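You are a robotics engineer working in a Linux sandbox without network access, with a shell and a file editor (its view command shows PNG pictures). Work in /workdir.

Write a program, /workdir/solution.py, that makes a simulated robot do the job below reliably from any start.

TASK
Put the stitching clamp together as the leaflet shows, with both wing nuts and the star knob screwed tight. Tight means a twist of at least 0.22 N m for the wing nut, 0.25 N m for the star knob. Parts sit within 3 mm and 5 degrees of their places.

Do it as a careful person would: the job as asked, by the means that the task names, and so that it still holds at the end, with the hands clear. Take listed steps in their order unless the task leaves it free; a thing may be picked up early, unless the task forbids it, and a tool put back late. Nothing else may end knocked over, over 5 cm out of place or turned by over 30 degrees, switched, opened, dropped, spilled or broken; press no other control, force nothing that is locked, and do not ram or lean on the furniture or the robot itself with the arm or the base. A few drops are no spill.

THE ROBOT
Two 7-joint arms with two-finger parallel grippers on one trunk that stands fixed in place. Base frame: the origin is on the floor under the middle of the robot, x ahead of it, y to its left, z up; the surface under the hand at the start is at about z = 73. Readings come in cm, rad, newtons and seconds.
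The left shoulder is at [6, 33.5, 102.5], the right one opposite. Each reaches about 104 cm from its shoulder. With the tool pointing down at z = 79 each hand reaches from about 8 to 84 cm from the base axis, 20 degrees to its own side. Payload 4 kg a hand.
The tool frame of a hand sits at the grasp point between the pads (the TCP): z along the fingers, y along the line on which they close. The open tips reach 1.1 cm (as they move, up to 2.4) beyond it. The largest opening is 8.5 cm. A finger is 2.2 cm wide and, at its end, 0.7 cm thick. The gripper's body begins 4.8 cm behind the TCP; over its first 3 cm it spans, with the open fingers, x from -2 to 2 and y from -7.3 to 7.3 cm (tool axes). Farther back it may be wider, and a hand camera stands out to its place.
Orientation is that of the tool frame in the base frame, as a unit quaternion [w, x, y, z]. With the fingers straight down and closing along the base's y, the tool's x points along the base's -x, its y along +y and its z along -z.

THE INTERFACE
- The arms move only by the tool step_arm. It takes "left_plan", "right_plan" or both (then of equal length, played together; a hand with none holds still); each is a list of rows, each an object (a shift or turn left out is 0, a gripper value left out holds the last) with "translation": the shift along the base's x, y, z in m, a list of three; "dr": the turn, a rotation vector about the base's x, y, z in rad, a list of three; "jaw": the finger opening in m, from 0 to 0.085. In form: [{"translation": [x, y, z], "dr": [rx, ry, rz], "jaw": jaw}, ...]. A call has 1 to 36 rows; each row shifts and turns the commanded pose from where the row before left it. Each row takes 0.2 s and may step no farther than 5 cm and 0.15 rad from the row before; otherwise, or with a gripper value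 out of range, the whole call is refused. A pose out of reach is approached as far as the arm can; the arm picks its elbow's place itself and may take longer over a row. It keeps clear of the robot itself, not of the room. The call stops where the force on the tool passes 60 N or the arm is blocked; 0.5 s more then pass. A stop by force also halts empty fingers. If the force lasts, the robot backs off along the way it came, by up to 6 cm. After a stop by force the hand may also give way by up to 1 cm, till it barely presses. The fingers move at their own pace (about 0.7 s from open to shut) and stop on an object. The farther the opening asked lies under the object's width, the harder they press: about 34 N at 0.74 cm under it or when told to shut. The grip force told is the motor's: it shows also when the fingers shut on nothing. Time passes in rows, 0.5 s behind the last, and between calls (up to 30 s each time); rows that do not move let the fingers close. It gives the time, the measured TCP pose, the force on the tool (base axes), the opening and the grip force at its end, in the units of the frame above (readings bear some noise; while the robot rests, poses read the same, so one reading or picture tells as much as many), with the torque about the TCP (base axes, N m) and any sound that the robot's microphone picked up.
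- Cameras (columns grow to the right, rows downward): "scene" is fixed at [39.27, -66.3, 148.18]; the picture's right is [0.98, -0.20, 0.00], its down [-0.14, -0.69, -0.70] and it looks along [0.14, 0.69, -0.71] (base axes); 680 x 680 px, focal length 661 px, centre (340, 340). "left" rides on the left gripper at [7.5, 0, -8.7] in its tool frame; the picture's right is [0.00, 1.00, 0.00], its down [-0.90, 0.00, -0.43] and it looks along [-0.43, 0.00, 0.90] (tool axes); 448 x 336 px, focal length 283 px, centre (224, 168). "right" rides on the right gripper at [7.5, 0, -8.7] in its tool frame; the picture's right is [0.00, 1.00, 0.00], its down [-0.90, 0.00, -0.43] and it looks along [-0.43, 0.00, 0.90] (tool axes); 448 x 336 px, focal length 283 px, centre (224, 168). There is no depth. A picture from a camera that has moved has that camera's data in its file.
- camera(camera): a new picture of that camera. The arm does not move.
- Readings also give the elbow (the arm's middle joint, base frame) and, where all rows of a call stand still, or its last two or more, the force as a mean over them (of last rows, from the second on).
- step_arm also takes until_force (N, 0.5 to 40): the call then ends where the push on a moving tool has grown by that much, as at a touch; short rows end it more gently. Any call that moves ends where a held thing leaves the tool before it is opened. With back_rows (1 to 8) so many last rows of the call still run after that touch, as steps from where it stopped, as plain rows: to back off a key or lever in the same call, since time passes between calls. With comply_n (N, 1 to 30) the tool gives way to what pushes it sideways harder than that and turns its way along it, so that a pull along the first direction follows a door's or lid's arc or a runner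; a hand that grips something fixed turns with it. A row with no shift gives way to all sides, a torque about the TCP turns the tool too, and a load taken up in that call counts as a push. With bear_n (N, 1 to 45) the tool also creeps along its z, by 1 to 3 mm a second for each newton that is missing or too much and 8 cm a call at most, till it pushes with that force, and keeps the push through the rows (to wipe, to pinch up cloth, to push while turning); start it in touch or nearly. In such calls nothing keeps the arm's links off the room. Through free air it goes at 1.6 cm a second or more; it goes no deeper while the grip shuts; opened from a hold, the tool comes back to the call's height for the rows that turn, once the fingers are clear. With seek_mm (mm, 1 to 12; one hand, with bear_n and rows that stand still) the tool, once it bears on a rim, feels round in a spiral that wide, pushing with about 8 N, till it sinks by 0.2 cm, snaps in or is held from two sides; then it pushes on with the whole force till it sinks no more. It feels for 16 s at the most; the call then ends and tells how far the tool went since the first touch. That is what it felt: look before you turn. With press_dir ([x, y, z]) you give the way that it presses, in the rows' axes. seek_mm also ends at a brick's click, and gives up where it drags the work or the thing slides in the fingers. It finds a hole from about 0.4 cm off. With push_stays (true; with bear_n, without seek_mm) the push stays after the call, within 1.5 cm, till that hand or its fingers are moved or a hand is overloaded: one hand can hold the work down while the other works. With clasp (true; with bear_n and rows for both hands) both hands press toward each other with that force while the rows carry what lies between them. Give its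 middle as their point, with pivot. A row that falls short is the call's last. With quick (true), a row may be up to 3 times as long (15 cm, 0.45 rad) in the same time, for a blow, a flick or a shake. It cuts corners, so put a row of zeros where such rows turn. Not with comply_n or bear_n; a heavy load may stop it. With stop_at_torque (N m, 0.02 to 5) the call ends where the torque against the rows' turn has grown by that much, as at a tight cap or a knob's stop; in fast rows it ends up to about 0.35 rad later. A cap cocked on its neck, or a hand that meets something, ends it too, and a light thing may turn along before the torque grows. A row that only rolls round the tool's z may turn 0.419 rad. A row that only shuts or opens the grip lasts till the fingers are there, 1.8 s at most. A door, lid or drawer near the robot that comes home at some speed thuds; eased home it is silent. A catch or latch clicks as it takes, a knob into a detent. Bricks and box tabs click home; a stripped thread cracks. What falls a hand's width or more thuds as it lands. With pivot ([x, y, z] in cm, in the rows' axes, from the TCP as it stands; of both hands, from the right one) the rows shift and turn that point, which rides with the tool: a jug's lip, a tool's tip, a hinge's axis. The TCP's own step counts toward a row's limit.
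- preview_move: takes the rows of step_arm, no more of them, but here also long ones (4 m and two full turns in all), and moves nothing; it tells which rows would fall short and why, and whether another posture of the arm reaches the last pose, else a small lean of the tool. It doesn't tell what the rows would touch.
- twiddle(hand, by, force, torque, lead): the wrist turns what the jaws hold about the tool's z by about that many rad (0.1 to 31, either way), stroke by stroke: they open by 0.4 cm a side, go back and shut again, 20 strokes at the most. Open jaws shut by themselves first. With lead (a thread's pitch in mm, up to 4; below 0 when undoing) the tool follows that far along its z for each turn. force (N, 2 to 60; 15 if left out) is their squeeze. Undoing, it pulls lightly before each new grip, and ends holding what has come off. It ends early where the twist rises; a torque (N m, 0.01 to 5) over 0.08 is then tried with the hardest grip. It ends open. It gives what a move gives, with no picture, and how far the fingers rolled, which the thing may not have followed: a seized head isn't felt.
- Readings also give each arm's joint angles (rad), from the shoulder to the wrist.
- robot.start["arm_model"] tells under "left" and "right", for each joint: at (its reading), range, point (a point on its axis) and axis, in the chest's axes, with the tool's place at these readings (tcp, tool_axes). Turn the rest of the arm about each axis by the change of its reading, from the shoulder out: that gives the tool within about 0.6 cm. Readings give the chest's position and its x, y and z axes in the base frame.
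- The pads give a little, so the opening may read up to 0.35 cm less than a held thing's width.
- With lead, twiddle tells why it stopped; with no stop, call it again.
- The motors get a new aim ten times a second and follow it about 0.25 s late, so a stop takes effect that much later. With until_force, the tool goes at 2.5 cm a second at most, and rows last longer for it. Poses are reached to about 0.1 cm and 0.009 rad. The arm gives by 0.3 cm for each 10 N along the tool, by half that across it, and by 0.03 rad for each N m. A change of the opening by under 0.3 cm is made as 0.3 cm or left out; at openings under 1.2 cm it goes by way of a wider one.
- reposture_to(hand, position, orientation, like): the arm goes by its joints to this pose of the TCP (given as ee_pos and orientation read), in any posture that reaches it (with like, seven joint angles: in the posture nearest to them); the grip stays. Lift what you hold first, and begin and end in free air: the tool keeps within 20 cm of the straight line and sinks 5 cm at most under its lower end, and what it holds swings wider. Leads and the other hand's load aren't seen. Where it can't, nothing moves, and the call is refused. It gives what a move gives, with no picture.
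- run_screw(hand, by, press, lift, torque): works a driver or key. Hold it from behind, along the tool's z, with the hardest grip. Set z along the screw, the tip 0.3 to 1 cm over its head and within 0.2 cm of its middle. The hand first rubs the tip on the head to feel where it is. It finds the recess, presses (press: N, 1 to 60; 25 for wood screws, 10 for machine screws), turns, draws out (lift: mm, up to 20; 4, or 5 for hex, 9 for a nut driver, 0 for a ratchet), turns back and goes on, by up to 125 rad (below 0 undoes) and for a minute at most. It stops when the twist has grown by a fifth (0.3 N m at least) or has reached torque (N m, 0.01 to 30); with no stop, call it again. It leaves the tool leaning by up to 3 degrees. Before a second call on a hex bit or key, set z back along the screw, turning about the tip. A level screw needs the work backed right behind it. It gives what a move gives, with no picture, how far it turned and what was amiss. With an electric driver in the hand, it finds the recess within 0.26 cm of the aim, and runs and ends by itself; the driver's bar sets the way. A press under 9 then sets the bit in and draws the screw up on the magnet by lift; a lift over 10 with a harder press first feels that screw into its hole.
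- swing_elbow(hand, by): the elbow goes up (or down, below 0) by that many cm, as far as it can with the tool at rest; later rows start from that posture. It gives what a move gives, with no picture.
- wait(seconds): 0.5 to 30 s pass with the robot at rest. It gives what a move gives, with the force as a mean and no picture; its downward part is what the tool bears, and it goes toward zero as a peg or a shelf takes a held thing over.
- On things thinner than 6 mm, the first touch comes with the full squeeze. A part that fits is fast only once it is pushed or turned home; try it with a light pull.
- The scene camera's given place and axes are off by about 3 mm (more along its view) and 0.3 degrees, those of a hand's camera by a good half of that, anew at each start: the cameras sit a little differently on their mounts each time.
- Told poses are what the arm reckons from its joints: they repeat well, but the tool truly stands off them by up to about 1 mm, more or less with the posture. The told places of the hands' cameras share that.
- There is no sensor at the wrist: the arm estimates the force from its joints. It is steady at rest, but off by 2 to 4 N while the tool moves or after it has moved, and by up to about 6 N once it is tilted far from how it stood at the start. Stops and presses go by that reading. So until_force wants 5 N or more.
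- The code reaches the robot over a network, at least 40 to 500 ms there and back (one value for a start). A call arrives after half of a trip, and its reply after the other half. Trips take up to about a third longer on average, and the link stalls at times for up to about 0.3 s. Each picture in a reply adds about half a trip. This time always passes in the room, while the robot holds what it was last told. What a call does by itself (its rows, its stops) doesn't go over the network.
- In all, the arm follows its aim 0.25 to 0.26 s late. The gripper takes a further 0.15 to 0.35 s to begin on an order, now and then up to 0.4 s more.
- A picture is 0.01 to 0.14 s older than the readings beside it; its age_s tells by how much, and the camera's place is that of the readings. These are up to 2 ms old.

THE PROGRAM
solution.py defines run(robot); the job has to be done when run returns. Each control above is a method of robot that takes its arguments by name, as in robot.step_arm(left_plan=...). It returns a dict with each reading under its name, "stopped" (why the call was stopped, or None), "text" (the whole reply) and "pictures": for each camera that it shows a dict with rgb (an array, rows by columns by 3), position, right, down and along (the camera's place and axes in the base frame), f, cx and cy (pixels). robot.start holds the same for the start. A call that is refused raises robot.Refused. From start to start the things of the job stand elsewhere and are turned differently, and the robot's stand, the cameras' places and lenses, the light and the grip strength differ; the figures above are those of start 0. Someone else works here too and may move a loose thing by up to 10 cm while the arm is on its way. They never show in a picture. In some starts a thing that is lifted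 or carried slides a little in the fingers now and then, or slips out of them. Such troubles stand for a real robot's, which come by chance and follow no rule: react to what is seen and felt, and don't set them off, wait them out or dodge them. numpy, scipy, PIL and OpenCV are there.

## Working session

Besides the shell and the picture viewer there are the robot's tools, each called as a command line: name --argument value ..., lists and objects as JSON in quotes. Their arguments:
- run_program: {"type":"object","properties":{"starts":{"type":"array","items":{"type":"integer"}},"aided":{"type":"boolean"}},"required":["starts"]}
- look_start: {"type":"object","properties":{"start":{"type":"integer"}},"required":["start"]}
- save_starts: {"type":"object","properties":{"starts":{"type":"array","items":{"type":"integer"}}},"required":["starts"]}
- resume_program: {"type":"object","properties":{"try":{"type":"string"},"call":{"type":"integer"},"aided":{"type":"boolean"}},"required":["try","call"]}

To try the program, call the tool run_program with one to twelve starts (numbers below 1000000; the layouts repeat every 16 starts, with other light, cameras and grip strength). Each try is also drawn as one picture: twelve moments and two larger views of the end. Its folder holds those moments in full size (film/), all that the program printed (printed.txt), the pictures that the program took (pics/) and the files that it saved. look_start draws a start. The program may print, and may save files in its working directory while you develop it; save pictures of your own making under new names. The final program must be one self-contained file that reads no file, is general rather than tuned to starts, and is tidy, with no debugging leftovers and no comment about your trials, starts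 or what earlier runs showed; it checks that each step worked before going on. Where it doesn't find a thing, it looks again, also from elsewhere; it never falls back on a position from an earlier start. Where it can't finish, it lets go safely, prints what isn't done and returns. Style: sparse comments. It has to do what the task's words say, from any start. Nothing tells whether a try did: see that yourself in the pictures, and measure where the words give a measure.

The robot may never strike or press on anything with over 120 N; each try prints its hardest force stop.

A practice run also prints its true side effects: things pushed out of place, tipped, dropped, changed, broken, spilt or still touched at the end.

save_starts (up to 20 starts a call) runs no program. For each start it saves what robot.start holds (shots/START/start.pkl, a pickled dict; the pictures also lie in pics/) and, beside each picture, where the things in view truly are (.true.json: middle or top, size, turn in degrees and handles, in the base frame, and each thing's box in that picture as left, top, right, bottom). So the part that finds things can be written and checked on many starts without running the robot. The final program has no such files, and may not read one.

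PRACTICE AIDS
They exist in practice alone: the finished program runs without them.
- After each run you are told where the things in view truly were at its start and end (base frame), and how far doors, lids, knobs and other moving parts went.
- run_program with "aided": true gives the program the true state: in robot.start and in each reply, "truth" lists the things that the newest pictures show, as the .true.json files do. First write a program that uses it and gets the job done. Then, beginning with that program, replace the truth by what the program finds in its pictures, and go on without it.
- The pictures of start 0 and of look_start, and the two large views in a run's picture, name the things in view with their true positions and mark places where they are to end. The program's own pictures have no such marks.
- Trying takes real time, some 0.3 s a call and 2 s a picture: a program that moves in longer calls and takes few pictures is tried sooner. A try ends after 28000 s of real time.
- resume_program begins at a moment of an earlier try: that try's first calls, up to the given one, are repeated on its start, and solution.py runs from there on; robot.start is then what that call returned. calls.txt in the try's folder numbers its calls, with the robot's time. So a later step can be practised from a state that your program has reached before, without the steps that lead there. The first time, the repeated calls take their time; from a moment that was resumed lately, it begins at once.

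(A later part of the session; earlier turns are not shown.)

run_program --starts '[2,1,6,10,12,5]'

```text
start 2: the program ran to its end; ended at 716 s after 456 calls; force stops 0; side effects: none; picture: runs/015_start2/film.png
truly, at the start (base frame, cm): bolted clamp jaw middle [46.5, 0.4, 78.6], turned -90.0 degrees; spacer block middle [55.1, 31.3, 76.0], turned 157.0 degrees; leather shim middle [42.0, 27.1, 75.5], turned -90.0 degrees; jaw pad middle [33.0, 27.1, 75.5], turned -90.0 degrees; clamp spring middle [47.7, -22.8, 76.2], turned -34.0 degrees; drilled clamp jaw middle [35.5, 0.6, 77.0], turned -90.0 degrees; clamp washer middle [33.0, -21.4, 75.4], turned -90.0 degrees; clamp washer middle [33.0, -26.9, 75.4], turned -90.0 degrees; clamp washer middle [33.0, -32.4, 75.4], turned -90.0 degrees; wing nut middle [40.9, -28.2, 75.5], turned -97.0 degrees; wing nut middle [29.9, -36.8, 74.0], turned 169.0 degrees; star knob middle [55.6, -24.8, 75.7], turned 30.0 degrees; stitching clamp work board middle [42.5, -0.4, 74.9], turned -90.0 degrees; stitching clamp leaflet middle [72.5, -2.9, 86.3], turned -93.0 degrees
truly, at the end (base frame, cm): bolted clamp jaw middle [46.5, 0.3, 78.6], turned -90.0 degrees; spacer block middle [46.5, 7.8, 77.8], turned 90.0 degrees; leather shim middle [46.6, 7.7, 79.5], turned 90.0 degrees; drilled clamp jaw middle [46.5, -1.5, 79.8], turned -90.0 degrees; clamp washer middle [39.4, -20.1, 74.6], turned -116.0 degrees; clamp washer middle [35.0, -13.2, 74.6], turned -120.0 degrees; clamp washer middle [46.6, 11.0, 81.6], turned 29.0 degrees; wing nut middle [40.9, -28.2, 75.5], turned -97.0 degrees; wing nut middle [29.9, -36.8, 74.0], turned 169.0 degrees; star knob middle [55.6, -24.8, 75.7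], turned 30.0 degrees
washer: the fingers didn't close on the washer
washer: the fingers didn't close on the washer
washer: the fingers didn't close on the washer
washer: the fingers didn't close on the washer
washer: the fingers didn't close on the washer
washer: the fingers didn't close on the washer
Not done: washer, washer, wing nut, wing nut, star knob

start 1: the program crashed; ended at 89 s after 44 calls; force stops 0; side effects: none; picture: runs/015_start1/film.png
truly, at the start (base frame, cm): bolted clamp jaw middle [51.9, 4.8, 78.6], turned -91.0 degrees; spacer block middle [56.7, 31.5, 76.0], turned -89.0 degrees; leather shim middle [47.7, 31.7, 75.5], turned -91.0 degrees; jaw pad middle [38.7, 31.8, 75.5], turned -91.0 degrees; clamp spring middle [35.5, -2.3, 76.2], turned -135.0 degrees; drilled clamp jaw middle [40.9, 5.2, 77.0], turned -91.0 degrees; clamp washer middle [38.1, -16.7, 75.4], turned -91.0 degrees; clamp washer middle [38.0, -22.2, 75.4], turned -91.0 degrees; clamp washer middle [37.9, -27.7, 75.4], turned -91.0 degrees; wing nut middle [43.2, -25.0, 75.5], turned -136.0 degrees; wing nut middle [47.2, 1.9, 75.5], turned 88.0 degrees; star knob middle [53.6, -33.4, 74.4], turned 167.0 degrees; stitching clamp work board middle [47.9, 4.1, 74.9], turned -91.0 degrees; stitching clamp leaflet middle [76.7, -3.2, 86.3], turned -90.0 degrees
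truly, at the end (base frame, cm): bolted clamp jaw middle [51.9, 4.8, 78.6], turned -91.0 degrees; spacer block middle [56.7, 31.5, 76.0], turned -89.0 degrees; leather shim middle [47.7, 31.7, 75.5], turned -91.0 degrees; jaw pad middle [39.7, 31.5, 75.5], turned 98.0 degrees; clamp spring middle [35.5, -2.3, 76.2], turned -135.0 degrees; drilled clamp jaw middle [40.9, 5.2, 77.0], turned -91.0 degrees; wing nut middle [47.2, 1.9, 75.5], turned 88.0 degrees; star knob middle [53.6, -33.4, 74.4], turned 167.0 degrees; stitching clamp work board middle [47.9, 4.1, 74.9], turned -91.0 degrees
Traceback (most recent call last):
  File "solution.py", line 1599, in run
    job.carry_out(part, seat, attempt)
    ~~~~~~~~~~~~~^^^^^^^^^^^^^^^^^^^^^
  File "solution.py", line 1579, in carry_out
    self.put_on(*self.fetch(things[attempt // 2 % len(things) if T is None else -1], seat))
    ~~~~~~~~~~~^^^^^^^^^^^^^^^^^^^^^^^^^^^^^^^^^^^^^^^^^^^^^^^^^^^^^^^^^^^^^^^^^^^^^^^^^^^^
  File "solution.py", line 1417, in put_on
    goal = self.sight(hand, seat)
  File "solution.py", line 1386, in sight
    seen.append(self.in_hand(hand, views[-1]))
                ~~~~~~~~~~~~^^^^^^^^^^^^^^^^^
  File "solution.py", line 1364, in in_hand
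    part, held, _ = hand.load
    ^^^^^^^^^^^^^
TypeError: cannot unpack non-iterable NoneType object

start 6: the program ran to its end; ended at 762 s after 325 calls; force stops 0; side effects: none; picture: runs/015_start6/film.png
truly, at the start (base frame, cm): bolted clamp jaw middle [46.5, 10.3, 78.6], turned -90.0 degrees; spacer block middle [59.6, 39.5, 75.3], turned 88.0 degrees; leather shim middle [42.0, 37.1, 75.5], turned -90.0 degrees; jaw pad middle [33.0, 37.1, 75.5], turned -90.0 degrees; clamp spring middle [37.7, -22.5, 76.2], turned -48.0 degrees; drilled clamp jaw middle [35.5, 10.6, 77.0], turned -90.0 degrees; clamp washer middle [33.0, -11.4, 75.4], turned -90.0 degrees; clamp washer middle [33.0, -16.9, 75.4], turned -90.0 degrees; clamp washer middle [33.0, -22.4, 75.4], turned -90.0 degrees; wing nut middle [24.6, 4.1, 73.6], turned -64.0 degrees; wing nut middle [39.3, -26.3, 74.0], turned -4.0 degrees; star knob middle [48.7, -21.2, 75.7], turned -134.0 degrees; stitching clamp work board middle [42.5, 9.6, 74.9], turned -90.0 degrees; stitching clamp leaflet middle [71.9, 1.0, 86.3], turned -94.0 degrees
truly, at the end (base frame, cm): bolted clamp jaw middle [46.5, 10.3, 78.6], turned -90.0 degrees; spacer block middle [46.6, 17.8, 77.8], turned -90.0 degrees; leather shim middle [46.6, 17.8, 79.5], turned -90.0 degrees; jaw pad middle [46.5, -4.7, 77.7], turned 1.0 degrees; clamp spring middle [46.6, 5.6, 78.0], turned 72.0 degrees; drilled clamp jaw middle [35.5, 10.6, 77.0], turned -90.0 degrees; clamp washer middle [33.0, -11.4, 75.4], turned -90.0 degrees; clamp washer middle [33.0, -16.9, 75.4], turned -90.0 degrees; clamp washer middle [33.0, -22.4, 75.4], turned -90.0 degrees; wing nut middle [24.6, 4.1, 73.6], turned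 -64.0 degrees; wing nut middle [39.3, -26.3, 74.0], turned -4.0 degrees; star knob middle [48.7, -21.2, 75.7], turned -134.0 degrees
spacer: the spacer has been moved
drilled jaw: the drilled jaw has been moved
drilled jaw: the bolted jaw isn't where it was
drilled jaw: the bolted jaw isn't found
drilled jaw: the bolted jaw isn't where it was
drilled jaw: the bolted jaw isn't found
drilled jaw: the bolted jaw isn't found
Not done: drilled jaw, washer, washer, washer, wing nut, wing nut, star knob

start 10: the program ran to its end; ended at 616 s after 293 calls; force stops 0; side effects: none; picture: runs/015_start10/film.png
truly, at the start (base frame, cm): bolted clamp jaw middle [61.4, 0.8, 78.6], turned -89.0 degrees; spacer block middle [72.6, 33.2, 75.9], turned -34.0 degrees; leather shim middle [56.5, 27.4, 75.5], turned -89.0 degrees; jaw pad middle [47.5, 27.3, 75.5], turned -89.0 degrees; clamp spring middle [40.6, -12.7, 73.7], turned 94.0 degrees; drilled clamp jaw middle [50.4, 0.8, 77.0], turned -89.0 degrees; clamp washer middle [48.3, -21.2, 75.4], turned -89.0 degrees; clamp washer middle [48.4, -26.7, 75.4], turned -89.0 degrees; clamp washer middle [48.5, -32.2, 75.4], turned -89.0 degrees; wing nut middle [70.6, -5.0, 75.5], turned 65.0 degrees; wing nut middle [44.4, -36.2, 74.0], turned 169.0 degrees; star knob middle [62.0, -33.2, 75.7], turned -87.0 degrees; stitching clamp work board middle [57.4, -0.1, 74.9], turned -89.0 degrees
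truly, at the end (base frame, cm): bolted clamp jaw middle [61.4, 0.8, 78.6], turned -89.0 degrees; spacer block middle [61.3, 8.3, 77.8], turned -89.0 degrees; leather shim middle [61.2, 8.2, 79.5], turned -89.0 degrees; jaw pad middle [61.7, -14.2, 77.7], turned -179.0 degrees; clamp spring middle [40.6, -12.7, 73.7], turned 94.0 degrees; drilled clamp jaw middle [50.4, 0.8, 77.0], turned -89.0 degrees; clamp washer middle [48.4, -26.7, 75.4], turned -89.0 degrees; clamp washer middle [48.5, -32.2, 75.4], turned -89.0 degrees; wing nut middle [46.9, 21.6, 75.5], turned 90.0 degrees; wing nut middle [44.4, -36.2, 74.0], turned 169.0 degrees; star knob middle [62.0, -33.2, 75.7], turned -87.0 degrees
spacer: the spacer isn't where it was
spring: no camera can be brought near
spring: the bolted jaw isn't found
spring: the bolted jaw isn't found
spring: the bolted jaw isn't where it was
spring: the bolted jaw isn't found
spring: the bolted jaw isn't found
Not done: spring, drilled jaw, washer, washer, washer, wing nut, wing nut, star knob

start 12: the program ran to its end; ended at 564 s after 271 calls; force stops 0; side effects: none; picture: runs/015_start12/film.png
truly, at the start (base frame, cm): bolted clamp jaw middle [64.3, -10.3, 78.6], turned 94.0 degrees; spacer block middle [66.3, 26.2, 76.0], turned 139.0 degrees; leather shim middle [52.0, 22.1, 75.5], turned -90.0 degrees; jaw pad middle [43.0, 22.1, 75.5], turned -90.0 degrees; clamp spring middle [39.8, -15.4, 76.2], turned 144.0 degrees; drilled clamp jaw middle [45.5, -4.4, 77.0], turned -90.0 degrees; clamp washer middle [43.0, -26.4, 75.4], turned -90.0 degrees; clamp washer middle [43.0, -31.9, 75.4], turned -90.0 degrees; clamp washer middle [43.0, -37.4, 75.4], turned -90.0 degrees; wing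 nut middle [54.5, -24.7, 75.5], turned 17.0 degrees; wing nut middle [56.8, -41.2, 74.0], turned 163.0 degrees; star knob middle [36.0, -27.7, 74.5], turned -103.0 degrees; stitching clamp work board middle [52.5, -5.4, 74.9], turned -90.0 degrees; stitching clamp leaflet middle [82.5, -9.6, 86.3], turned -96.0 degrees
truly, at the end (base frame, cm): bolted clamp jaw middle [64.3, -10.3, 78.6], turned 94.0 degrees; spacer block middle [64.7, -17.7, 77.8], turned 93.0 degrees; leather shim middle [64.8, -17.8, 79.5], turned -86.0 degrees; jaw pad middle [63.4, 4.7, 77.7], turned 4.0 degrees; clamp spring middle [51.9, -32.3, 76.2], turned 144.0 degrees; drilled clamp jaw middle [45.5, -4.4, 77.0], turned -90.0 degrees; clamp washer middle [43.0, -26.4, 75.4], turned -90.0 degrees; clamp washer middle [43.0, -31.9, 75.4], turned -90.0 degrees; clamp washer middle [43.0, -37.4, 75.4], turned -90.0 degrees; wing nut middle [54.5, -24.7, 75.5], turned 17.0 degrees; wing nut middle [56.8, -41.2, 74.0], turned 163.0 degrees; star knob middle [36.0, -27.7, 74.5], turned -103.0 degrees
spring: the spring doesn't go on
spring: the bolted jaw isn't found
spring: the bolted jaw isn't found
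spring: the bolted jaw isn't found
spring: the bolted jaw isn't found
spring: the bolted jaw isn't found
Not done: spring, drilled jaw, washer, washer, washer, wing nut, wing nut, star knob

start 5: the program crashed; ended at 83 s after 48 calls; force stops 0; side effects: none; picture: runs/015_start5/film.png
truly, at the start (base frame, cm): bolted clamp jaw middle [51.5, -4.8, 78.6], turned -89.0 degrees; spacer block middle [57.4, 24.6, 76.0], turned -6.0 degrees; leather shim middle [46.5, 21.9, 75.5], turned -89.0 degrees; jaw pad middle [37.5, 21.7, 75.5], turned -89.0 degrees; clamp spring middle [60.9, -9.7, 76.2], turned 135.0 degrees; drilled clamp jaw middle [40.5, -4.7, 77.0], turned -89.0 degrees; clamp washer middle [38.5, -26.8, 75.4], turned -89.0 degrees; clamp washer middle [38.6, -32.3, 75.4], turned -89.0 degrees; clamp washer middle [38.7, -37.8, 75.4], turned -89.0 degrees; wing nut middle [31.3, -6.4, 74.2], turned -150.0 degrees; wing nut middle [61.2, -21.7, 75.5], turned -116.0 degrees; star knob middle [47.4, -32.3, 75.7], turned 102.0 degrees; stitching clamp work board middle [47.5, -5.6, 74.9], turned -89.0 degrees; stitching clamp leaflet middle [75.4, -6.6, 86.3], turned -90.0 degrees
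truly, at the end (base frame, cm): bolted clamp jaw middle [51.5, -4.8, 78.6], turned -89.0 degrees; spacer block middle [57.4, 24.6, 76.0], turned -6.0 degrees; leather shim middle [46.5, 21.9, 75.5], turned -89.0 degrees; jaw pad middle [47.2, -9.0, 75.7], turned -3.0 degrees; clamp spring middle [60.9, -9.7, 76.2], turned 135.0 degrees; drilled clamp jaw middle [40.5, -4.7, 77.0], turned -89.0 degrees; clamp washer middle [38.5, -26.8, 75.4], turned -89.0 degrees; clamp washer middle [38.6, -32.3, 75.4], turned -89.0 degrees; clamp washer middle [38.7, -37.8, 75.4], turned -89.0 degrees; wing nut middle [31.3, -6.4, 74.2], turned -150.0 degrees; wing nut middle [61.2, -21.7, 75.5], turned -116.0 degrees; star knob middle [47.4, -32.3, 75.7], turned 102.0 degrees; stitching clamp work board middle [47.5, -5.6, 74.9], turned -89.0 degrees; stitching clamp leaflet middle [75.4, -6.6, 86.3], turned -90.0 degrees
Traceback (most recent call last):
  File "solution.py", line 1599, in run
    job.carry_out(part, seat, attempt)
    ~~~~~~~~~~~~~^^^^^^^^^^^^^^^^^^^^^
  File "solution.py", line 1579, in carry_out
    self.put_on(*self.fetch(things[attempt // 2 % len(things) if T is None else -1], seat))
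    ~~~~~~~~~~~^^^^^^^^^^^^^^^^^^^^^^^^^^^^^^^^^^^^^^^^^^^^^^^^^^^^^^^^^^^^^^^^^^^^^^^^^^^^
  File "solution.py", line 1417, in put_on
    goal = self.sight(hand, seat)
  File "solution.py", line 1386, in sight
    seen.append(self.in_hand(hand, views[-1]))
                ~~~~~~~~~~~~^^^^^^^^^^^^^^^^^
  File "solution.py", line 1364, in in_hand
    part, held, _ = hand.load
    ^^^^^^^^^^^^^
TypeError: cannot unpack non-iterable NoneType object
```

```bash
cd /workdir/dev; ./brief.sh 015_start{6,10,12} | cut -c1-420; grep -h SURVEY ../runs/015_start{6,10,12}/log.txt; for n in 1 5; do tail -12 ../runs/015_start$n/log.txt | cut -c1-260; done
```

```text
== 015_start6
 jaw pad 0: EX [25. 4.2 74.5] [(wing nut, [25.55 4.36 74.26 y115.0 t122.5], 0.57, 3.5)] i0.88 way(1.1,l,p0.0,0) ll0.85 b0.89 d0.29 L0.06 b0.86 S[-0.00 -0.02 -0.01 y0.8 t0.8] 0.79
128.8 spacer 0: i0.78t18.8 way(4.1,l,p0.0,0) ll0.84 i0.65 id0.77t1.7 way(1.6,r,p0.0,0) ll0.12
     TROUBLE the spacer has been moved
184.1 spacer 1: b0.83 S[0.07 -0.18 6.44 y0.0 t0.1] 0.27 i0.73 way(1.5,r,p0.0,0) ll0.69 b0.83 d0.47 L-0.06 b0.82 S[0.06 0.04 -0.06 y0.1 t0.2] 0.76
285.4 shim 0: i0.88 way(1.1,l,p0.0,0) ll0.84 b0.71 d0.53 L0.51 b0.85 S[0.01 0.06 0.05 y0.1 t0.9] 0.85
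334.0 spring 0: i0.8 way(1.3,r,p0.0,0) ll0.48 b0.73 d0.57 L-0.0 b0.77 S[0.02 0.08 0.01 y0.0 t0.2] 0.63
391.7 drilled jaw 0: i0.81 way(1.0,l,p0.0,0) ll0.08
     TROUBLE the drilled jaw has been moved
411.7 drilled jaw 1: b0.34
     TROUBLE the bolted jaw isn't where it was
479.6 drilled jaw 2:
     TROUBLE the bolted jaw isn't found
519.0 drilled jaw 3: b0.34
     TROUBLE the bolted jaw isn't where it was
614.5 drilled jaw 4:
     TROUBLE the bolted jaw isn't found
657.1 drilled jaw 5:
     TROUBLE the bolted jaw isn't found
     END 4 real 1189
== 015_start10
 jaw pad 0: EX [ 39.4 -12.9 74.5] [(spring, [39.19 -15.67 72.78 y-2.4 t75.4], 0.43, 1.3), (wing nut, [40.90 -12.61 73.00 y166.0 t0.0], 0.39, 1.3)] EX [70.8 -4.9 74.5] [(spring, [70.70 -5.53 74.45 y-0.3 t0.0], 0.3, -0.0), (wing nut, [70.62 -5.06 74.51 y65.1 t0.0], 0.74, 6.1)] EX [ 42.6 -13.1 74.5] [(spring, [39.68 -12.88 73.23 y0.7 t71.3], 0.44, 1.3)] EX [66.4 35.1 74.5] [(spring, [63.79 34.30 73.70 y-10.4 t71.8], 0.7
146.4 spacer 0: i0.75 way(3.9,r,p0.25,0) ll0.82 i0.11t14.9 id0.22t0.0
     TROUBLE the spacer isn't where it was
192.5 spacer 1: b0.88 S[0.06 -0.03 -0.17 y0.0 t1.5] 0.31 i0.79 way(2.4,l,p-0.25,0) ll0.73 b0.83 d0.58 L-0.09 b0.84 S[-0.03 -0.00 -0.01 y-0.0 t0.4] 0.79
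287.3 shim 0: i0.93 way(1.5,l,p0.0,0) ll0.93 b0.81 d0.54 L0.29 b0.83 S[0.04 -0.02 -0.01 y-0.4 t0.8] 0.85
326.7 spring 0:
     TROUBLE no camera can be brought near
326.7 spring 1:
     TROUBLE the bolted jaw isn't found
355.8 spring 2:
     TROUBLE the bolted jaw isn't found
408.3 spring 3: b0.27
     TROUBLE the bolted jaw isn't where it was
494.9 spring 4:
     TROUBLE the bolted jaw isn't found
529.3 spring 5:
     TROUBLE the bolted jaw isn't found
     END 3 real 733
== 015_start12
 jaw pad 0: EX [ 36.1 -28. 74.5] [(star knob, [36.77 -27.15 73.66 y-3.5 t46.9], 0.76, 7.9)] i0.7 way(1.2,l,p0.0,0) ll0.82 b0.74 d0.48 L-0.12 b0.75 S[-0.07 0.01 0.03 y-0.2 t0.9] 0.75
105.8 spacer 0: i0.69 way(3.4,l,p0.5,0) ll0.59 b0.89 d0.61 L-0.19 b0.85 S[0.04 -0.00 0.00 y-0.1 t0.4] 0.79
161.8 shim 0: i0.92 way(2.2,r,p0.25,0) ll0.88 b0.84 d0.5 L0.42 b0.84 S[-0.02 -0.04 0.02 y-0.0 t0.3] 0.91
221.8 spring 0: i0.75 way(1.8,r,p0.0,0) ll0.76 b0.75 d0.51 L5.54 b0.76 d0.61 L5.49 b0.73 d0.6 L5.52
     TROUBLE the spring doesn't go on
279.9 spring 1:
     TROUBLE the bolted jaw isn't found
319.7 spring 2:
     TROUBLE the bolted jaw isn't found
372.3 spring 3:
     TROUBLE the bolted jaw isn't found
423.3 spring 4:
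     TROUBLE the bolted jaw isn't found
476.4 spring 5:
     TROUBLE the bolted jaw isn't found
     END 3 real 672
SURVEY board [42.51 9.48 74.50 y-89.8 t0.0] 0.79 base [46.50 10.24 74.50 y-89.6 t0.1] 0.68
SURVEY board [42.52 9.49 74.50 y-89.8 t0.0] 0.81 base [46.53 10.17 74.50 y-89.6 t0.1] 0.64
SURVEY board [42.51 9.50 74.50 y-89.8 t0.0] 0.84 base [35.24 12.20 72.26 y-89.5 t3.5] 0.66
SURVEY board [42.54 9.49 74.50 y-89.8 t0.0] 0.77 base [35.19 12.29 71.82 y-89.7 t3.4] 0.46
SURVEY board [42.50 9.52 74.50 y-89.8 t0.0] 0.82 base [35.56 12.07 72.26 y-89.8 t2.8] 0.7
SURVEY board [42.53 9.48 74.50 y-89.8 t0.0] 0.79 base [34.74 12.02 72.86 y-88.9 t8.9] 0.47
SURVEY board [42.51 9.49 74.50 y-89.8 t0.0] 0.81 base [35.51 12.02 74.50 y-89.5 t0.5] 0.47
SURVEY board [57.43 -0.07 74.50 y-89.1 t0.0] 0.82 base [61.42 0.85 74.50 y-89.1 t0.1] 0.76
SURVEY board [57.42 -0.08 74.50 y-89.1 t0.0] 0.89 base [61.40 0.61 74.50 y-89.1 t0.1] 0.75
SURVEY board [57.43 -0.05 74.50 y-89.1 t0.0] 0.85 base [50.37 -0.26 74.50 y91.0 t0.4] 0.45
SURVEY board [57.44 -0.05 74.50 y-89.2 t0.0] 0.82 base [50.45 2.78 76.95 y-89.0 t0.6] 0.47
SURVEY board [57.42 -0.07 74.50 y-89.1 t0.0] 0.84 base [50.40 2.36 74.50 y90.8 t0.4] 0.51
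SURVEY board [57.43 -0.05 74.50 y-89.1 t0.0] 0.85 base [49.72 2.37 73.35 y-88.5 t7.9] 0.48
SURVEY board [57.40 -0.08 74.50 y-89.1 t0.0] 0.86 base [50.35 -0.86 77.09 y-88.9 t3.7] 0.48
SURVEY board [52.52 -5.45 74.50 y-89.8 t0.0] 0.72 base [64.32 -10.37 74.50 y93.6 t0.2] 0.78
SURVEY board [52.51 -5.45 74.50 y-89.8 t0.0] 0.75 base [45.44 -2.77 74.50 y90.4 t0.4] 0.42
SURVEY board [52.53 -5.47 74.50 y-89.9 t0.0] 0.76 base [45.52 -6.18 76.89 y-87.9 t6.1] 0.39
SURVEY board [52.51 -5.44 74.50 y-89.8 t0.0] 0.72 base [45.49 -2.68 74.50 y-89.6 t0.2] 0.42
SURVEY board [52.54 -5.47 74.50 y-89.8 t0.0] 0.75 base [45.06 -2.72 74.50 y-89.7 t0.0] 0.32
SURVEY board [52.52 -5.47 74.50 y-89.9 t0.0] 0.75 base [45.47 -6.07 76.98 y-89.8 t3.4] 0.5
  inspect jaw pad [38.84 31.80 75.30 y89.1 t0.0] 0.84
    preview left every row is in reach
  way jaw pad 1.1 left pitch 0.0 Grip(yaw=0, width=4.3, tips=0.08, spare=0.05, cost=0, along=0, skew=0) 6.3 [51.63 -10.19 77.48 y178.9 t0.0]
      79.7 l n12 [38.79 31.82 80.37] e[-0.05  0.02 -0.01] roll -1.04/-1.54 q6 0.51/0.45 ez139 w6.32 0.0 F[0.9 1.3 0.8] Tz0.09   
      view 14
  last look [38.81 31.80 75.29 y89.0 t0.0] 0.77 112
      81.4 l n2 [38.75 31.81 78.38] e[-0.06  0.01  0.  ] roll -1.00/-1.53 q6 0.44/0.38 ez138 w6.32 0.0 F[0.5 1.4 2.1] Tz0.15   
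      82.7 l n2 [38.76 31.82 77.48] e[-0.05  0.02 -0.08] roll -0.98/-1.53 q6 0.41/0.35 ez137 w6.32 0.0 F[2.  0.8 1.3] Tz0.14 {'until_force': 10}  
      85.0 l n2 [38.77 31.83 77.5 ] e[-0.04  0.03 -0.06] roll -0.98/-1.53 q6 0.41/0.35 ez137 w4.28 31.5 F[2.  1.  1.2] Tz0.14   
      86.4 l n3 [38.73 31.85 78.51] e[-0.08  0.05 -0.05] roll -1.00/-1.53 q6 0.44/0.38 ez138 w4.28 31.3 F[2.1 1.3 0. ] Tz0.02   
      88.7 l n19 [38.74 31.83 88.5 ] e[-10.41  37.99   5.31] roll -0.72/-0.71 q6 0.73/0.73 ez143 w0.0 24.7 F[1.  0.2 0.4] Tz0.25  stopped in row 6 (left hand): the held thing left the tool; the commanded p {'heard': 'thud'}
  no look: the jaw pad slipped out of the fingers
  inspect jaw pad [37.60 21.60 75.30 y91.1 t0.0] 0.82
    preview right every row is in reach
  way jaw pad 1.3 right pitch 0.0 Grip(yaw=0, width=4.3, tips=0.08, spare=0.05, cost=0, along=0, skew=0) 6.3 [51.80 -19.79 77.48 y0.7 t0.0]
      74.3 r n8 [37.61 21.62 80.31] e[ 0.01  0.02 -0.08] roll 0.47/0.55 q6 1.09/1.10 ez126 w6.33 0.0 F[-0.3 -2.1  1.1] Tz0.02   
      view 17
  last look [37.59 21.59 75.30 y90.9 t0.1] 0.83 113
      75.4 r n2 [37.58 21.62 78.33] e[-0.    0.03 -0.06] roll 0.46/0.55 q6 1.05/1.07 ez125 w6.33 0.0 F[ 0.   0.3 -0.9] Tz-0.01   
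      76.5 r n2 [37.57 21.6  77.5 ] e[-0.01  0.01 -0.07] roll 0.46/0.55 q6 1.04/1.05 ez124 w6.33 0.1 F[ 0.   0.2 -0.9] Tz0.17 {'until_force': 10}  
      78.5 r n2 [37.62 21.65 77.54] e[ 0.04  0.06 -0.03] roll 0.46/0.55 q6 1.04/1.05 ez124 w4.29 43.1 F[-0.1 -0.1 -0.4] Tz0.09   
      79.7 r n3 [37.63 21.68 78.56] e[ 0.05  0.09 -0.01] roll 0.46/0.55 q6 1.06/1.07 ez125 w4.29 43.3 F[-2.2  1.2  0.1] Tz-0.19   
      83.4 r n18 [ 48.94 -14.76  88.53] e[-0.36  1.07  5.31] roll 0.12/-0.36 q6 1.02/0.92 ez136 w0.99 1.8 F[-2.6  1.2  1. ] Tz-0.05  stopped in row 15 (right hand): the held thing left the tool; the commanded {'heard': 'thud'}
  no look: the jaw pad slipped out of the fingers
```

```bash
cd /workdir/dev; ./brief.sh 015_start2 | cut -c1-300; grep -B6 "didn't close" ../runs/015_start2/log.txt | cut -c1-170 | head -24
```

```text
== 015_start2
 jaw pad 0: i0.86 way(1.0,l,p0.0,0) ll0.91 b0.9 d0.27 L0.08 b0.81 S[0.06 -0.02 0.05 y-0.3 t0.7] 0.8
91.4 spacer 0: i0.78 way(1.4,l,p0.0,0) ll0.8 b0.82 d0.52 L0.01 b0.85 S[0.02 -0.02 -0.04 y-0.4 t0.2] 0.75
135.3 shim 0: i0.94 way(1.2,l,p0.0,0) ll0.88 b0.72 d0.56 L0.64 b0.85 S[0.03 0.03 0.01 y-0.1 t0.7] 0.89
179.6 spring 0: i0.67 id0.73t0.5 way(1.4,r,p0.0,0) ll0.71 b0.76 d0.61 L0.22 b0.76 S[0.03 -0.03 -0.04 y-0.0 t0.4] 0.67
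227.6 drilled jaw 0: i0.84 way(1.1,l,p0.0,0) ll0.85 b0.78 d0.51 L0.07 b0.79 S[0.08 0.04 0.12 y-0.3 t0.0] 0.91
273.4 washer 0: i0.9 way(1.6,r,p0.0,0) ll0.89 b0.67 d0.07 c0.15 L0.27 b0.73 S[-0.04 -0.03 -0.04 y-0.0 t0.3] 0.88
321.6 washer 0: i0.85 way(3.1,r,p0.0,0) ll0.84 i0.91 way(1.6,r,p0.0,0) ll0.89
     TROUBLE the fingers didn't close on the washer
366.6 washer 1: b0.75 S[0.02 -0.05 -0.00 y-0.0 t0.0] 0.16 i0.89 way(1.6,r,p0.0,0) ll0.9
     TROUBLE the fingers didn't close on the washer
428.4 washer 2: b0.76 S[-0.02 -0.04 0.03 y-0.0 t0.0] 0.16 i0.85 way(3.1,r,p0.0,0) ll0.84 i0.79 way(1.6,r,p0.0,0) ll0.9
     TROUBLE the fingers didn't close on the washer
517.6 washer 3: b0.78 S[0.00 -0.06 0.02 y-0.0 t0.0] 0.16 i0.87 way(1.6,r,p0.0,0) ll0.86
     TROUBLE the fingers didn't close on the washer
581.3 washer 4: b0.75 S[-0.02 -0.03 0.03 y-0.0 t0.0] 0.18 i0.84 way(1.6,r,p0.0,0) ll0.88
     TROUBLE the fingers didn't close on the washer
645.1 washer 5: b0.75 S[-0.04 -0.02 0.09 y-0.0 t0.0] 0.17 i0.9 way(1.6,r,p0.0,0) ll0.89
     TROUBLE the fingers didn't close on the washer
     END 6 real 858
  last look [39.31 -20.45 74.51 y-0.0 t0.0] 0.89 72
      360.3 r n2 [ 39.28 -20.47  77.54] e[-0.04 -0.02 -0.05] roll 0.17/0.16 q6 0.39/0.41 ez137 w4.31 0.0 F[-0.1  0.1 -1.4] Tz0.11   
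      361.5 r n2 [ 39.34 -20.46  76.93] e[ 0.02 -0.01  0.  ] roll 0.17/0.16 q6 0.38/0.39 ez137 w4.31 0.1 F[ 1.6  0.9 -2.4] Tz0.18 {'until_force': 10}  
      362.9 r n2 [ 39.34 -20.46  76.94] e[ 0.02 -0.01  0.01] roll 0.17/0.16 q6 0.38/0.39 ez137 w3.12 0.1 F[ 1.7  1.  -2.4] Tz0.17   
      364.8 r n9 [ 39.33 -20.42  76.85] e[0.01 0.03 0.42] roll 0.17/0.16 q6 0.37/0.38 ez137 w3.12 0.1 F[ 1.3  0.6 -1.7] Tz0.13 {'until_force': 5} stopped in row 6 (right 
      366.6 r n2 [ 39.38 -20.46  77.1 ] e[ 0.05 -0.04  0.25] roll 0.17/0.16 q6 0.38/0.39 ez137 w0.0 16.7 F[1.8 0.5 2.5] Tz0.05   
TROUBLE the fingers didn't close on the washer
--
  last look [39.39 -20.53 74.50 y-0.0 t0.0] 0.9 72
      422.3 r n2 [ 39.37 -20.54  77.58] e[-0.02 -0.01 -0.  ] roll 0.34/-0.36 q6 0.52/0.42 ez136 w4.36 0.0 F[-0.3 -1.1 -2.4] Tz0.18   
      423.4 r n2 [ 39.39 -20.54  76.91] e[ 0.   -0.01 -0.01] roll 0.36/-0.36 q6 0.50/0.39 ez136 w4.36 0.1 F[-1.2 -1.6 -1.6] Tz0.13 {'until_force': 10}  
      424.9 r n2 [ 39.39 -20.54  76.91] e[ 0.   -0.01 -0.01] roll 0.36/-0.36 q6 0.50/0.39 ez136 w3.17 0.1 F[-1.3 -1.6 -1.6] Tz0.14   
      426.8 r n9 [ 39.38 -20.52  76.85] e[-0.01  0.01  0.43] roll 0.36/-0.36 q6 0.50/0.39 ez136 w3.17 0.2 F[-1.1 -1.5 -1. ] Tz0.11 {'until_force': 5} stopped in row 6 (ri
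      428.4 r n2 [ 39.44 -20.54  77.09] e[ 0.06 -0.02  0.24] roll 0.35/-0.36 q6 0.50/0.40 ez136 w0.0 16.7 F[ 0.1 -1.8  4.7] Tz-0.03   
TROUBLE the fingers didn't close on the washer
--
  last look [35.03 -13.28 74.51 y0.0 t0.0] 0.9 72
      511.4 r n2 [ 35.13 -13.37  77.61] e[ 0.1  -0.09  0.02] roll -0.59/-0.61 q6 0.40/0.41 ez138 w4.29 0.1 F[-0.9  0.4 -2.9] Tz0.08   
      512.5 r n2 [ 35.06 -13.31  76.92] e[ 0.03 -0.03 -0.01] roll -0.59/-0.61 q6 0.37/0.39 ez137 w4.29 0.1 F[-1.4 -0.2 -2.8] Tz0.2 {'until_force': 10}  
      514.0 r n2 [ 35.06 -13.31  76.93] e[ 0.03 -0.03  0.  ] roll -0.59/-0.61 q6 0.37/0.39 ez137 w3.19 0.1 F[-1.3 -0.1 -2.7] Tz0.19   
      515.9 r n9 [ 35.07 -13.29  76.84] e[ 0.04 -0.01  0.41] roll -0.59/-0.61 q6 0.37/0.38 ez137 w3.19 0.0 F[-1.6 -0.2 -2.7] Tz0.16 {'until_force': 5} stopped in row 6 (r
      517.6 r n2 [ 35.11 -13.25  77.05] e[0.04 0.04 0.21] roll -0.59/-0.61 q6 0.38/0.39 ez137 w0.0 16.8 F[-1.9 -0.8  3.8] Tz0.14   
TROUBLE the fingers didn't close on the washer
--
```

```bash
cd /workdir/runs; grep -v "^      " 015_start10/log.txt | sed -n 1,48p | grep -v "held\|preview" | cut -c1-230; echo; grep -B8 "has been moved" 015_start6/log.txt | cut -c1-200; echo; grep -B3 "left to go 5" 015_start12/log.txt | cut -c1-330 | head -8
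```

```text
STEP jaw pad 0
SURVEY board [57.43 -0.07 74.50 y-89.1 t0.0] 0.82 base [61.42 0.85 74.50 y-89.1 t0.1] 0.76
   drilled jaw [50.42 0.94 76.87 y-89.1 t0.2] 0.8
   spacer [72.45 33.26 74.10 y-34.2 t11.1] 0.92
   shim [56.47 27.52 75.30 y-89.1 t0.0] 0.97
   jaw pad [47.49 27.39 75.30 y91.0 t0.0] 0.88
   leaflet [[-19.2, 17.1], [25.8, 18.3]]
   star knob [61.93 -33.29 74.50 y33.2 t0.0] False
   wing nut [44.39 -36.27 73.00 y169.4 t0.0] False
   washer [48.27 -21.33 75.30 y-0.5 t0.0] False
   washer [48.33 -26.83 75.30 y0.1 t0.0] False
   washer [48.41 -32.34 75.30 y-0.1 t0.0] False
   examine [ 39.4 -12.9  74.5] [('spring', '[39.19 -15.67 72.78 y-2.4 t75.4]', 0.43, 1.3), ('wing nut', '[40.90 -12.61 73.00 y166.0 t0.0]', 0.39, 1.3)]
   examine [70.8 -4.9 74.5] [('spring', '[70.70 -5.53 74.45 y-0.3 t0.0]', 0.3, -0.0), ('wing nut', '[70.62 -5.06 74.51 y65.1 t0.0]', 0.74, 6.1)]
   examine [ 42.6 -13.1  74.5] [('spring', '[39.68 -12.88 73.23 y0.7 t71.3]', 0.44, 1.3)]
   examine [66.4 35.1 74.5] [('spring', '[63.79 34.30 73.70 y-10.4 t71.8]', 0.72, 1.7)]
  inspect jaw pad [47.41 27.32 75.30 y90.9 t0.0] 0.87
  way jaw pad 1.9 right pitch 0.25 Grip(yaw=0, width=4.3, tips=0.08, spare=0.05, cost=0, along=0, skew=0) 6.3 [61.65 -14.14 77.48 y0.9 t0.0]
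  last look [47.43 27.31 75.30 y90.7 t0.1] 0.46 116
  base [61.39 0.77 74.49 y-89.1 t0.1] 0.89
  touch depth 0.37
  left to go -0.01
  base [61.45 0.75 74.68 y-89.2 t0.1] 0.81
  on seat jaw pad [0.04 0.02 0.01 y0.2 t1.1] 0.8
STEP spacer 0
  inspect wing nut [70.62 -5.11 74.51 y65.0 t0.0] 0.75
  way wing nut 3.9 right pitch 0.25 Grip(yaw=0, width=1.52, tips=0.25, spare=0.45, cost=0.0, along=0, skew=0) 3.5 [47.00 21.50 74.50 y90.0 t0.0]
  last look [70.61 -5.10 74.51 y65.0 t0.0] 0.82 102
  inspect spacer [72.36 33.07 74.30 y-34.2 t14.9] 0.11
  identify spacer [73.97 31.46 73.00 y-36.4 t0.0] 0.22
TROUBLE the spacer isn't where it was
STEP spacer 1
SURVEY board [57.42 -0.08 74.50 y-89.1 t0.0] 0.89 base [61.40 0.61 74.50 y-89.1 t0.1] 0.75
   drilled jaw [50.40 0.95 76.87 y-89.1 t0.2] 0.79
   spacer [78.54 26.89 73.00 y-52.2 t0.0] 0.87
   shim [56.50 27.50 75.30 y-89.1 t0.0] 0.95
   star knob [61.91 -33.30 74.50 y33.4 t0.0] False
   wing nut [44.38 -36.29 73.00 y169.7 t0.0] False
   wing nut [47.01 21.69 74.50 y90.1 t0.0] False
   washer [48.40 -32.35 75.30 y0.1 t0.0] False
   washer [48.26 -21.33 75.30 y-0.4 t0.0] False
   washer [48.33 -26.84 75.30 y0.1 t0.0] False
   spring [63.79 34.30 73.70 y-10.4 t71.8] kept
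  base [61.40 0.84 74.45 y-89.2 t0.0] 0.88

  identify spacer [42.84 -13.85 74.31 y30.3 t1.7] 0.77
      178.9 l n22 [28.04 52.08 97.93] e[ 0.04  0.08 -0.07] roll -1.55/-1.51 q6 1.06/1.06 ez144 w8.51 0.1 F[-1.2  0.2  0.8] Tz0.27   
      180.9 l n0 [28.04 52.04 98.02] e[0.04 0.04 0.02] roll -1.54/-1.51 q6 1.06/1.06 ez145 w8.51 0.1 F[-1.5 -0.3 -0.8] Tz0.19 reposture  
    preview right every row is in reach
  way spacer 1.6 right pitch 0.0 Grip(yaw=0, width=5.0, tips=1.0, spare=0.9, cost=0.0, along=0, skew=0) 7.0 [46.39 17.88 76.22 y90.1 t0.0]
      184.1 r n11 [ 42.64 -13.56  81.9 ] e[-0.06  0.12  0.01] roll -0.12/-0.04 q6 0.65/0.64 ez138 w7.04 0.1 F[0.4 0.  1.3] Tz0.0   
      view 26
  last look [42.83 -13.86 74.31 y30.3 t1.7] 0.12 195
TROUBLE the spacer has been moved
--
  inspect drilled jaw [35.65 10.55 76.89 y-90.0 t0.1] 0.81
      405.7 r n21 [ 27.86 -51.96  97.98] e[-0.14  0.04 -0.02] roll 1.55/1.50 q6 1.05/1.06 ez145 w8.51 0.1 F[-0.1 -0.4  0.6] Tz0.01   
      408.5 r n0 [ 28.   -52.04  97.97] e[ 0.   -0.04 -0.03] roll 1.52/1.50 q6 1.05/1.05 ez144 w8.51 0.2 F[-0.2  0.5  0.5] Tz-0.19 reposture  
    preview left every row is in reach
  way drilled jaw 1.0 left pitch 0.0 Grip(yaw=0, width=5.0, tips=0.1, spare=0.9, cost=0, along=-1, skew=0) 7.0 [46.64 8.45 79.66 y-90.0 t0.0]
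      411.7 l n11 [35.65 11.44 83.29] e[-0.01 -0.11  0.04] roll -0.46/-0.94 q6 0.68/0.61 ez138 w7.01 0.0 F[ 0.1 -0.7 -0.2] Tz0.16   
      view 64
  last look [35.65 10.55 76.90 y-90.0 t0.0] 0.08 142
TROUBLE the drilled jaw has been moved

      251.8 r n8 [63.96 -5.42 86.66] e[0.   0.03 0.02] roll 0.91/1.28 q6 1.26/1.19 ez124 w1.33 32.8 F[ 0.8 -1.6  1. ] Tz0.06 {'until_force': 5}  
  touch depth 0.51
      253.4 r n17 [63.97 -5.4  86.3 ] e[0.01 0.05 5.84] roll 0.91/1.28 q6 1.25/1.19 ez124 w1.33 34.1 F[ 0.4 -0.6  1.4] Tz-0.15 {'until_force': 10} stopped in row 4 (right hand): the force on the tool changed by as much as  
  left to go 5.54
--
      265.2 r n9 [63.94 -5.4  86.58] e[ 0.01 -0.06 -0.06] roll 0.92/1.28 q6 1.26/1.20 ez124 w1.33 34.0 F[ 1.  -0.6  1.9] Tz-0.06 {'until_force': 5}  
  touch depth 0.61
      266.8 r n17 [63.96 -5.36 86.27] e[ 0.03 -0.02  5.79] roll 0.92/1.28 q6 1.26/1.19 ez124 w1.33 33.7 F[0.8 0.1 2.2] Tz-0.03 {'until_force': 10} stopped in row 4 (right hand): the force on the tool changed by as much as  
```

```bash
cd /workdir; ls; ls dev dev/src; wc -l dev/src/*; cat dev/build.sh; cat dev/p1.py; cat dev/ed.py
```

```text
dev
mont.py
pics
runs
sheet.py
shots
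solution.py
start0
v
dev:
base0.py
brief.sh
build.sh
e2.py
e3.py
e4.py
e5.py
e6.py
e7.py
e8.py
e9.py
ed.py
lib.py
mount_left.pkl
mount_right.pkl
odd_poses.pkl
off1.py
off10.py
off11.py
off12.py
off13.py
off14.py
off15.py
off2.py
off3.py
off4.py
off5.py
off6.py
off7.py
off8.py
off9.py
off_fit.py
p1.py
src
src_old
t1.py
t2.py
t3.py
t4.py
t5.py
t6.py
t7.py
util.py

dev/src:
a_geom.py
b_shape.py
c_parts.py
d_vision.py
dev_log.py
e_find.py
f_hand.py
g_plan.py
h_room.py
i_job.py
   81 dev/src/a_geom.py
  110 dev/src/b_shape.py
  168 dev/src/c_parts.py
  157 dev/src/d_vision.py
   22 dev/src/dev_log.py
  178 dev/src/e_find.py
  162 dev/src/f_hand.py
  187 dev/src/g_plan.py
  226 dev/src/h_room.py
  340 dev/src/i_job.py
 1631 total
#!/bin/bash
cd /workdir/dev; cat src/[a-z]_*.py src/dev_log.py "$@" > ../solution.py
DEV["turn"] = 6.0
_fetch = Job.fetch
def fetch(self, thing, seat):
    if thing.part is WASHER and len(self.fitted) == 6 and self.base[0, 3] < 47 and thing.T[2, 3] > 75:
        views = self.inspect(thing)
        self.relay(thing, Planner(self.hands, thing.part, Relief(self.bodies(thing)), self.base @ seat), views)
    return _fetch(self, thing, seat)
Job.fetch = fetch
def sub(f,a,b,n=1):
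    f='/workdir/dev/src/'+f
    s=open(f).read(); assert s.count(a)==n,(f,a,s.count(a)); open(f,'w').write(s.replace(a,b))
def between(f,a,b,new):
    f='/workdir/dev/src/'+f
    s=open(f).read(); assert s.count(a)==1,(f,a,s.count(a)); i=s.index(a); j=s.index(b,i+1) if b else len(s); open(f,'w').write(s[:i]+new+s[j:])
```

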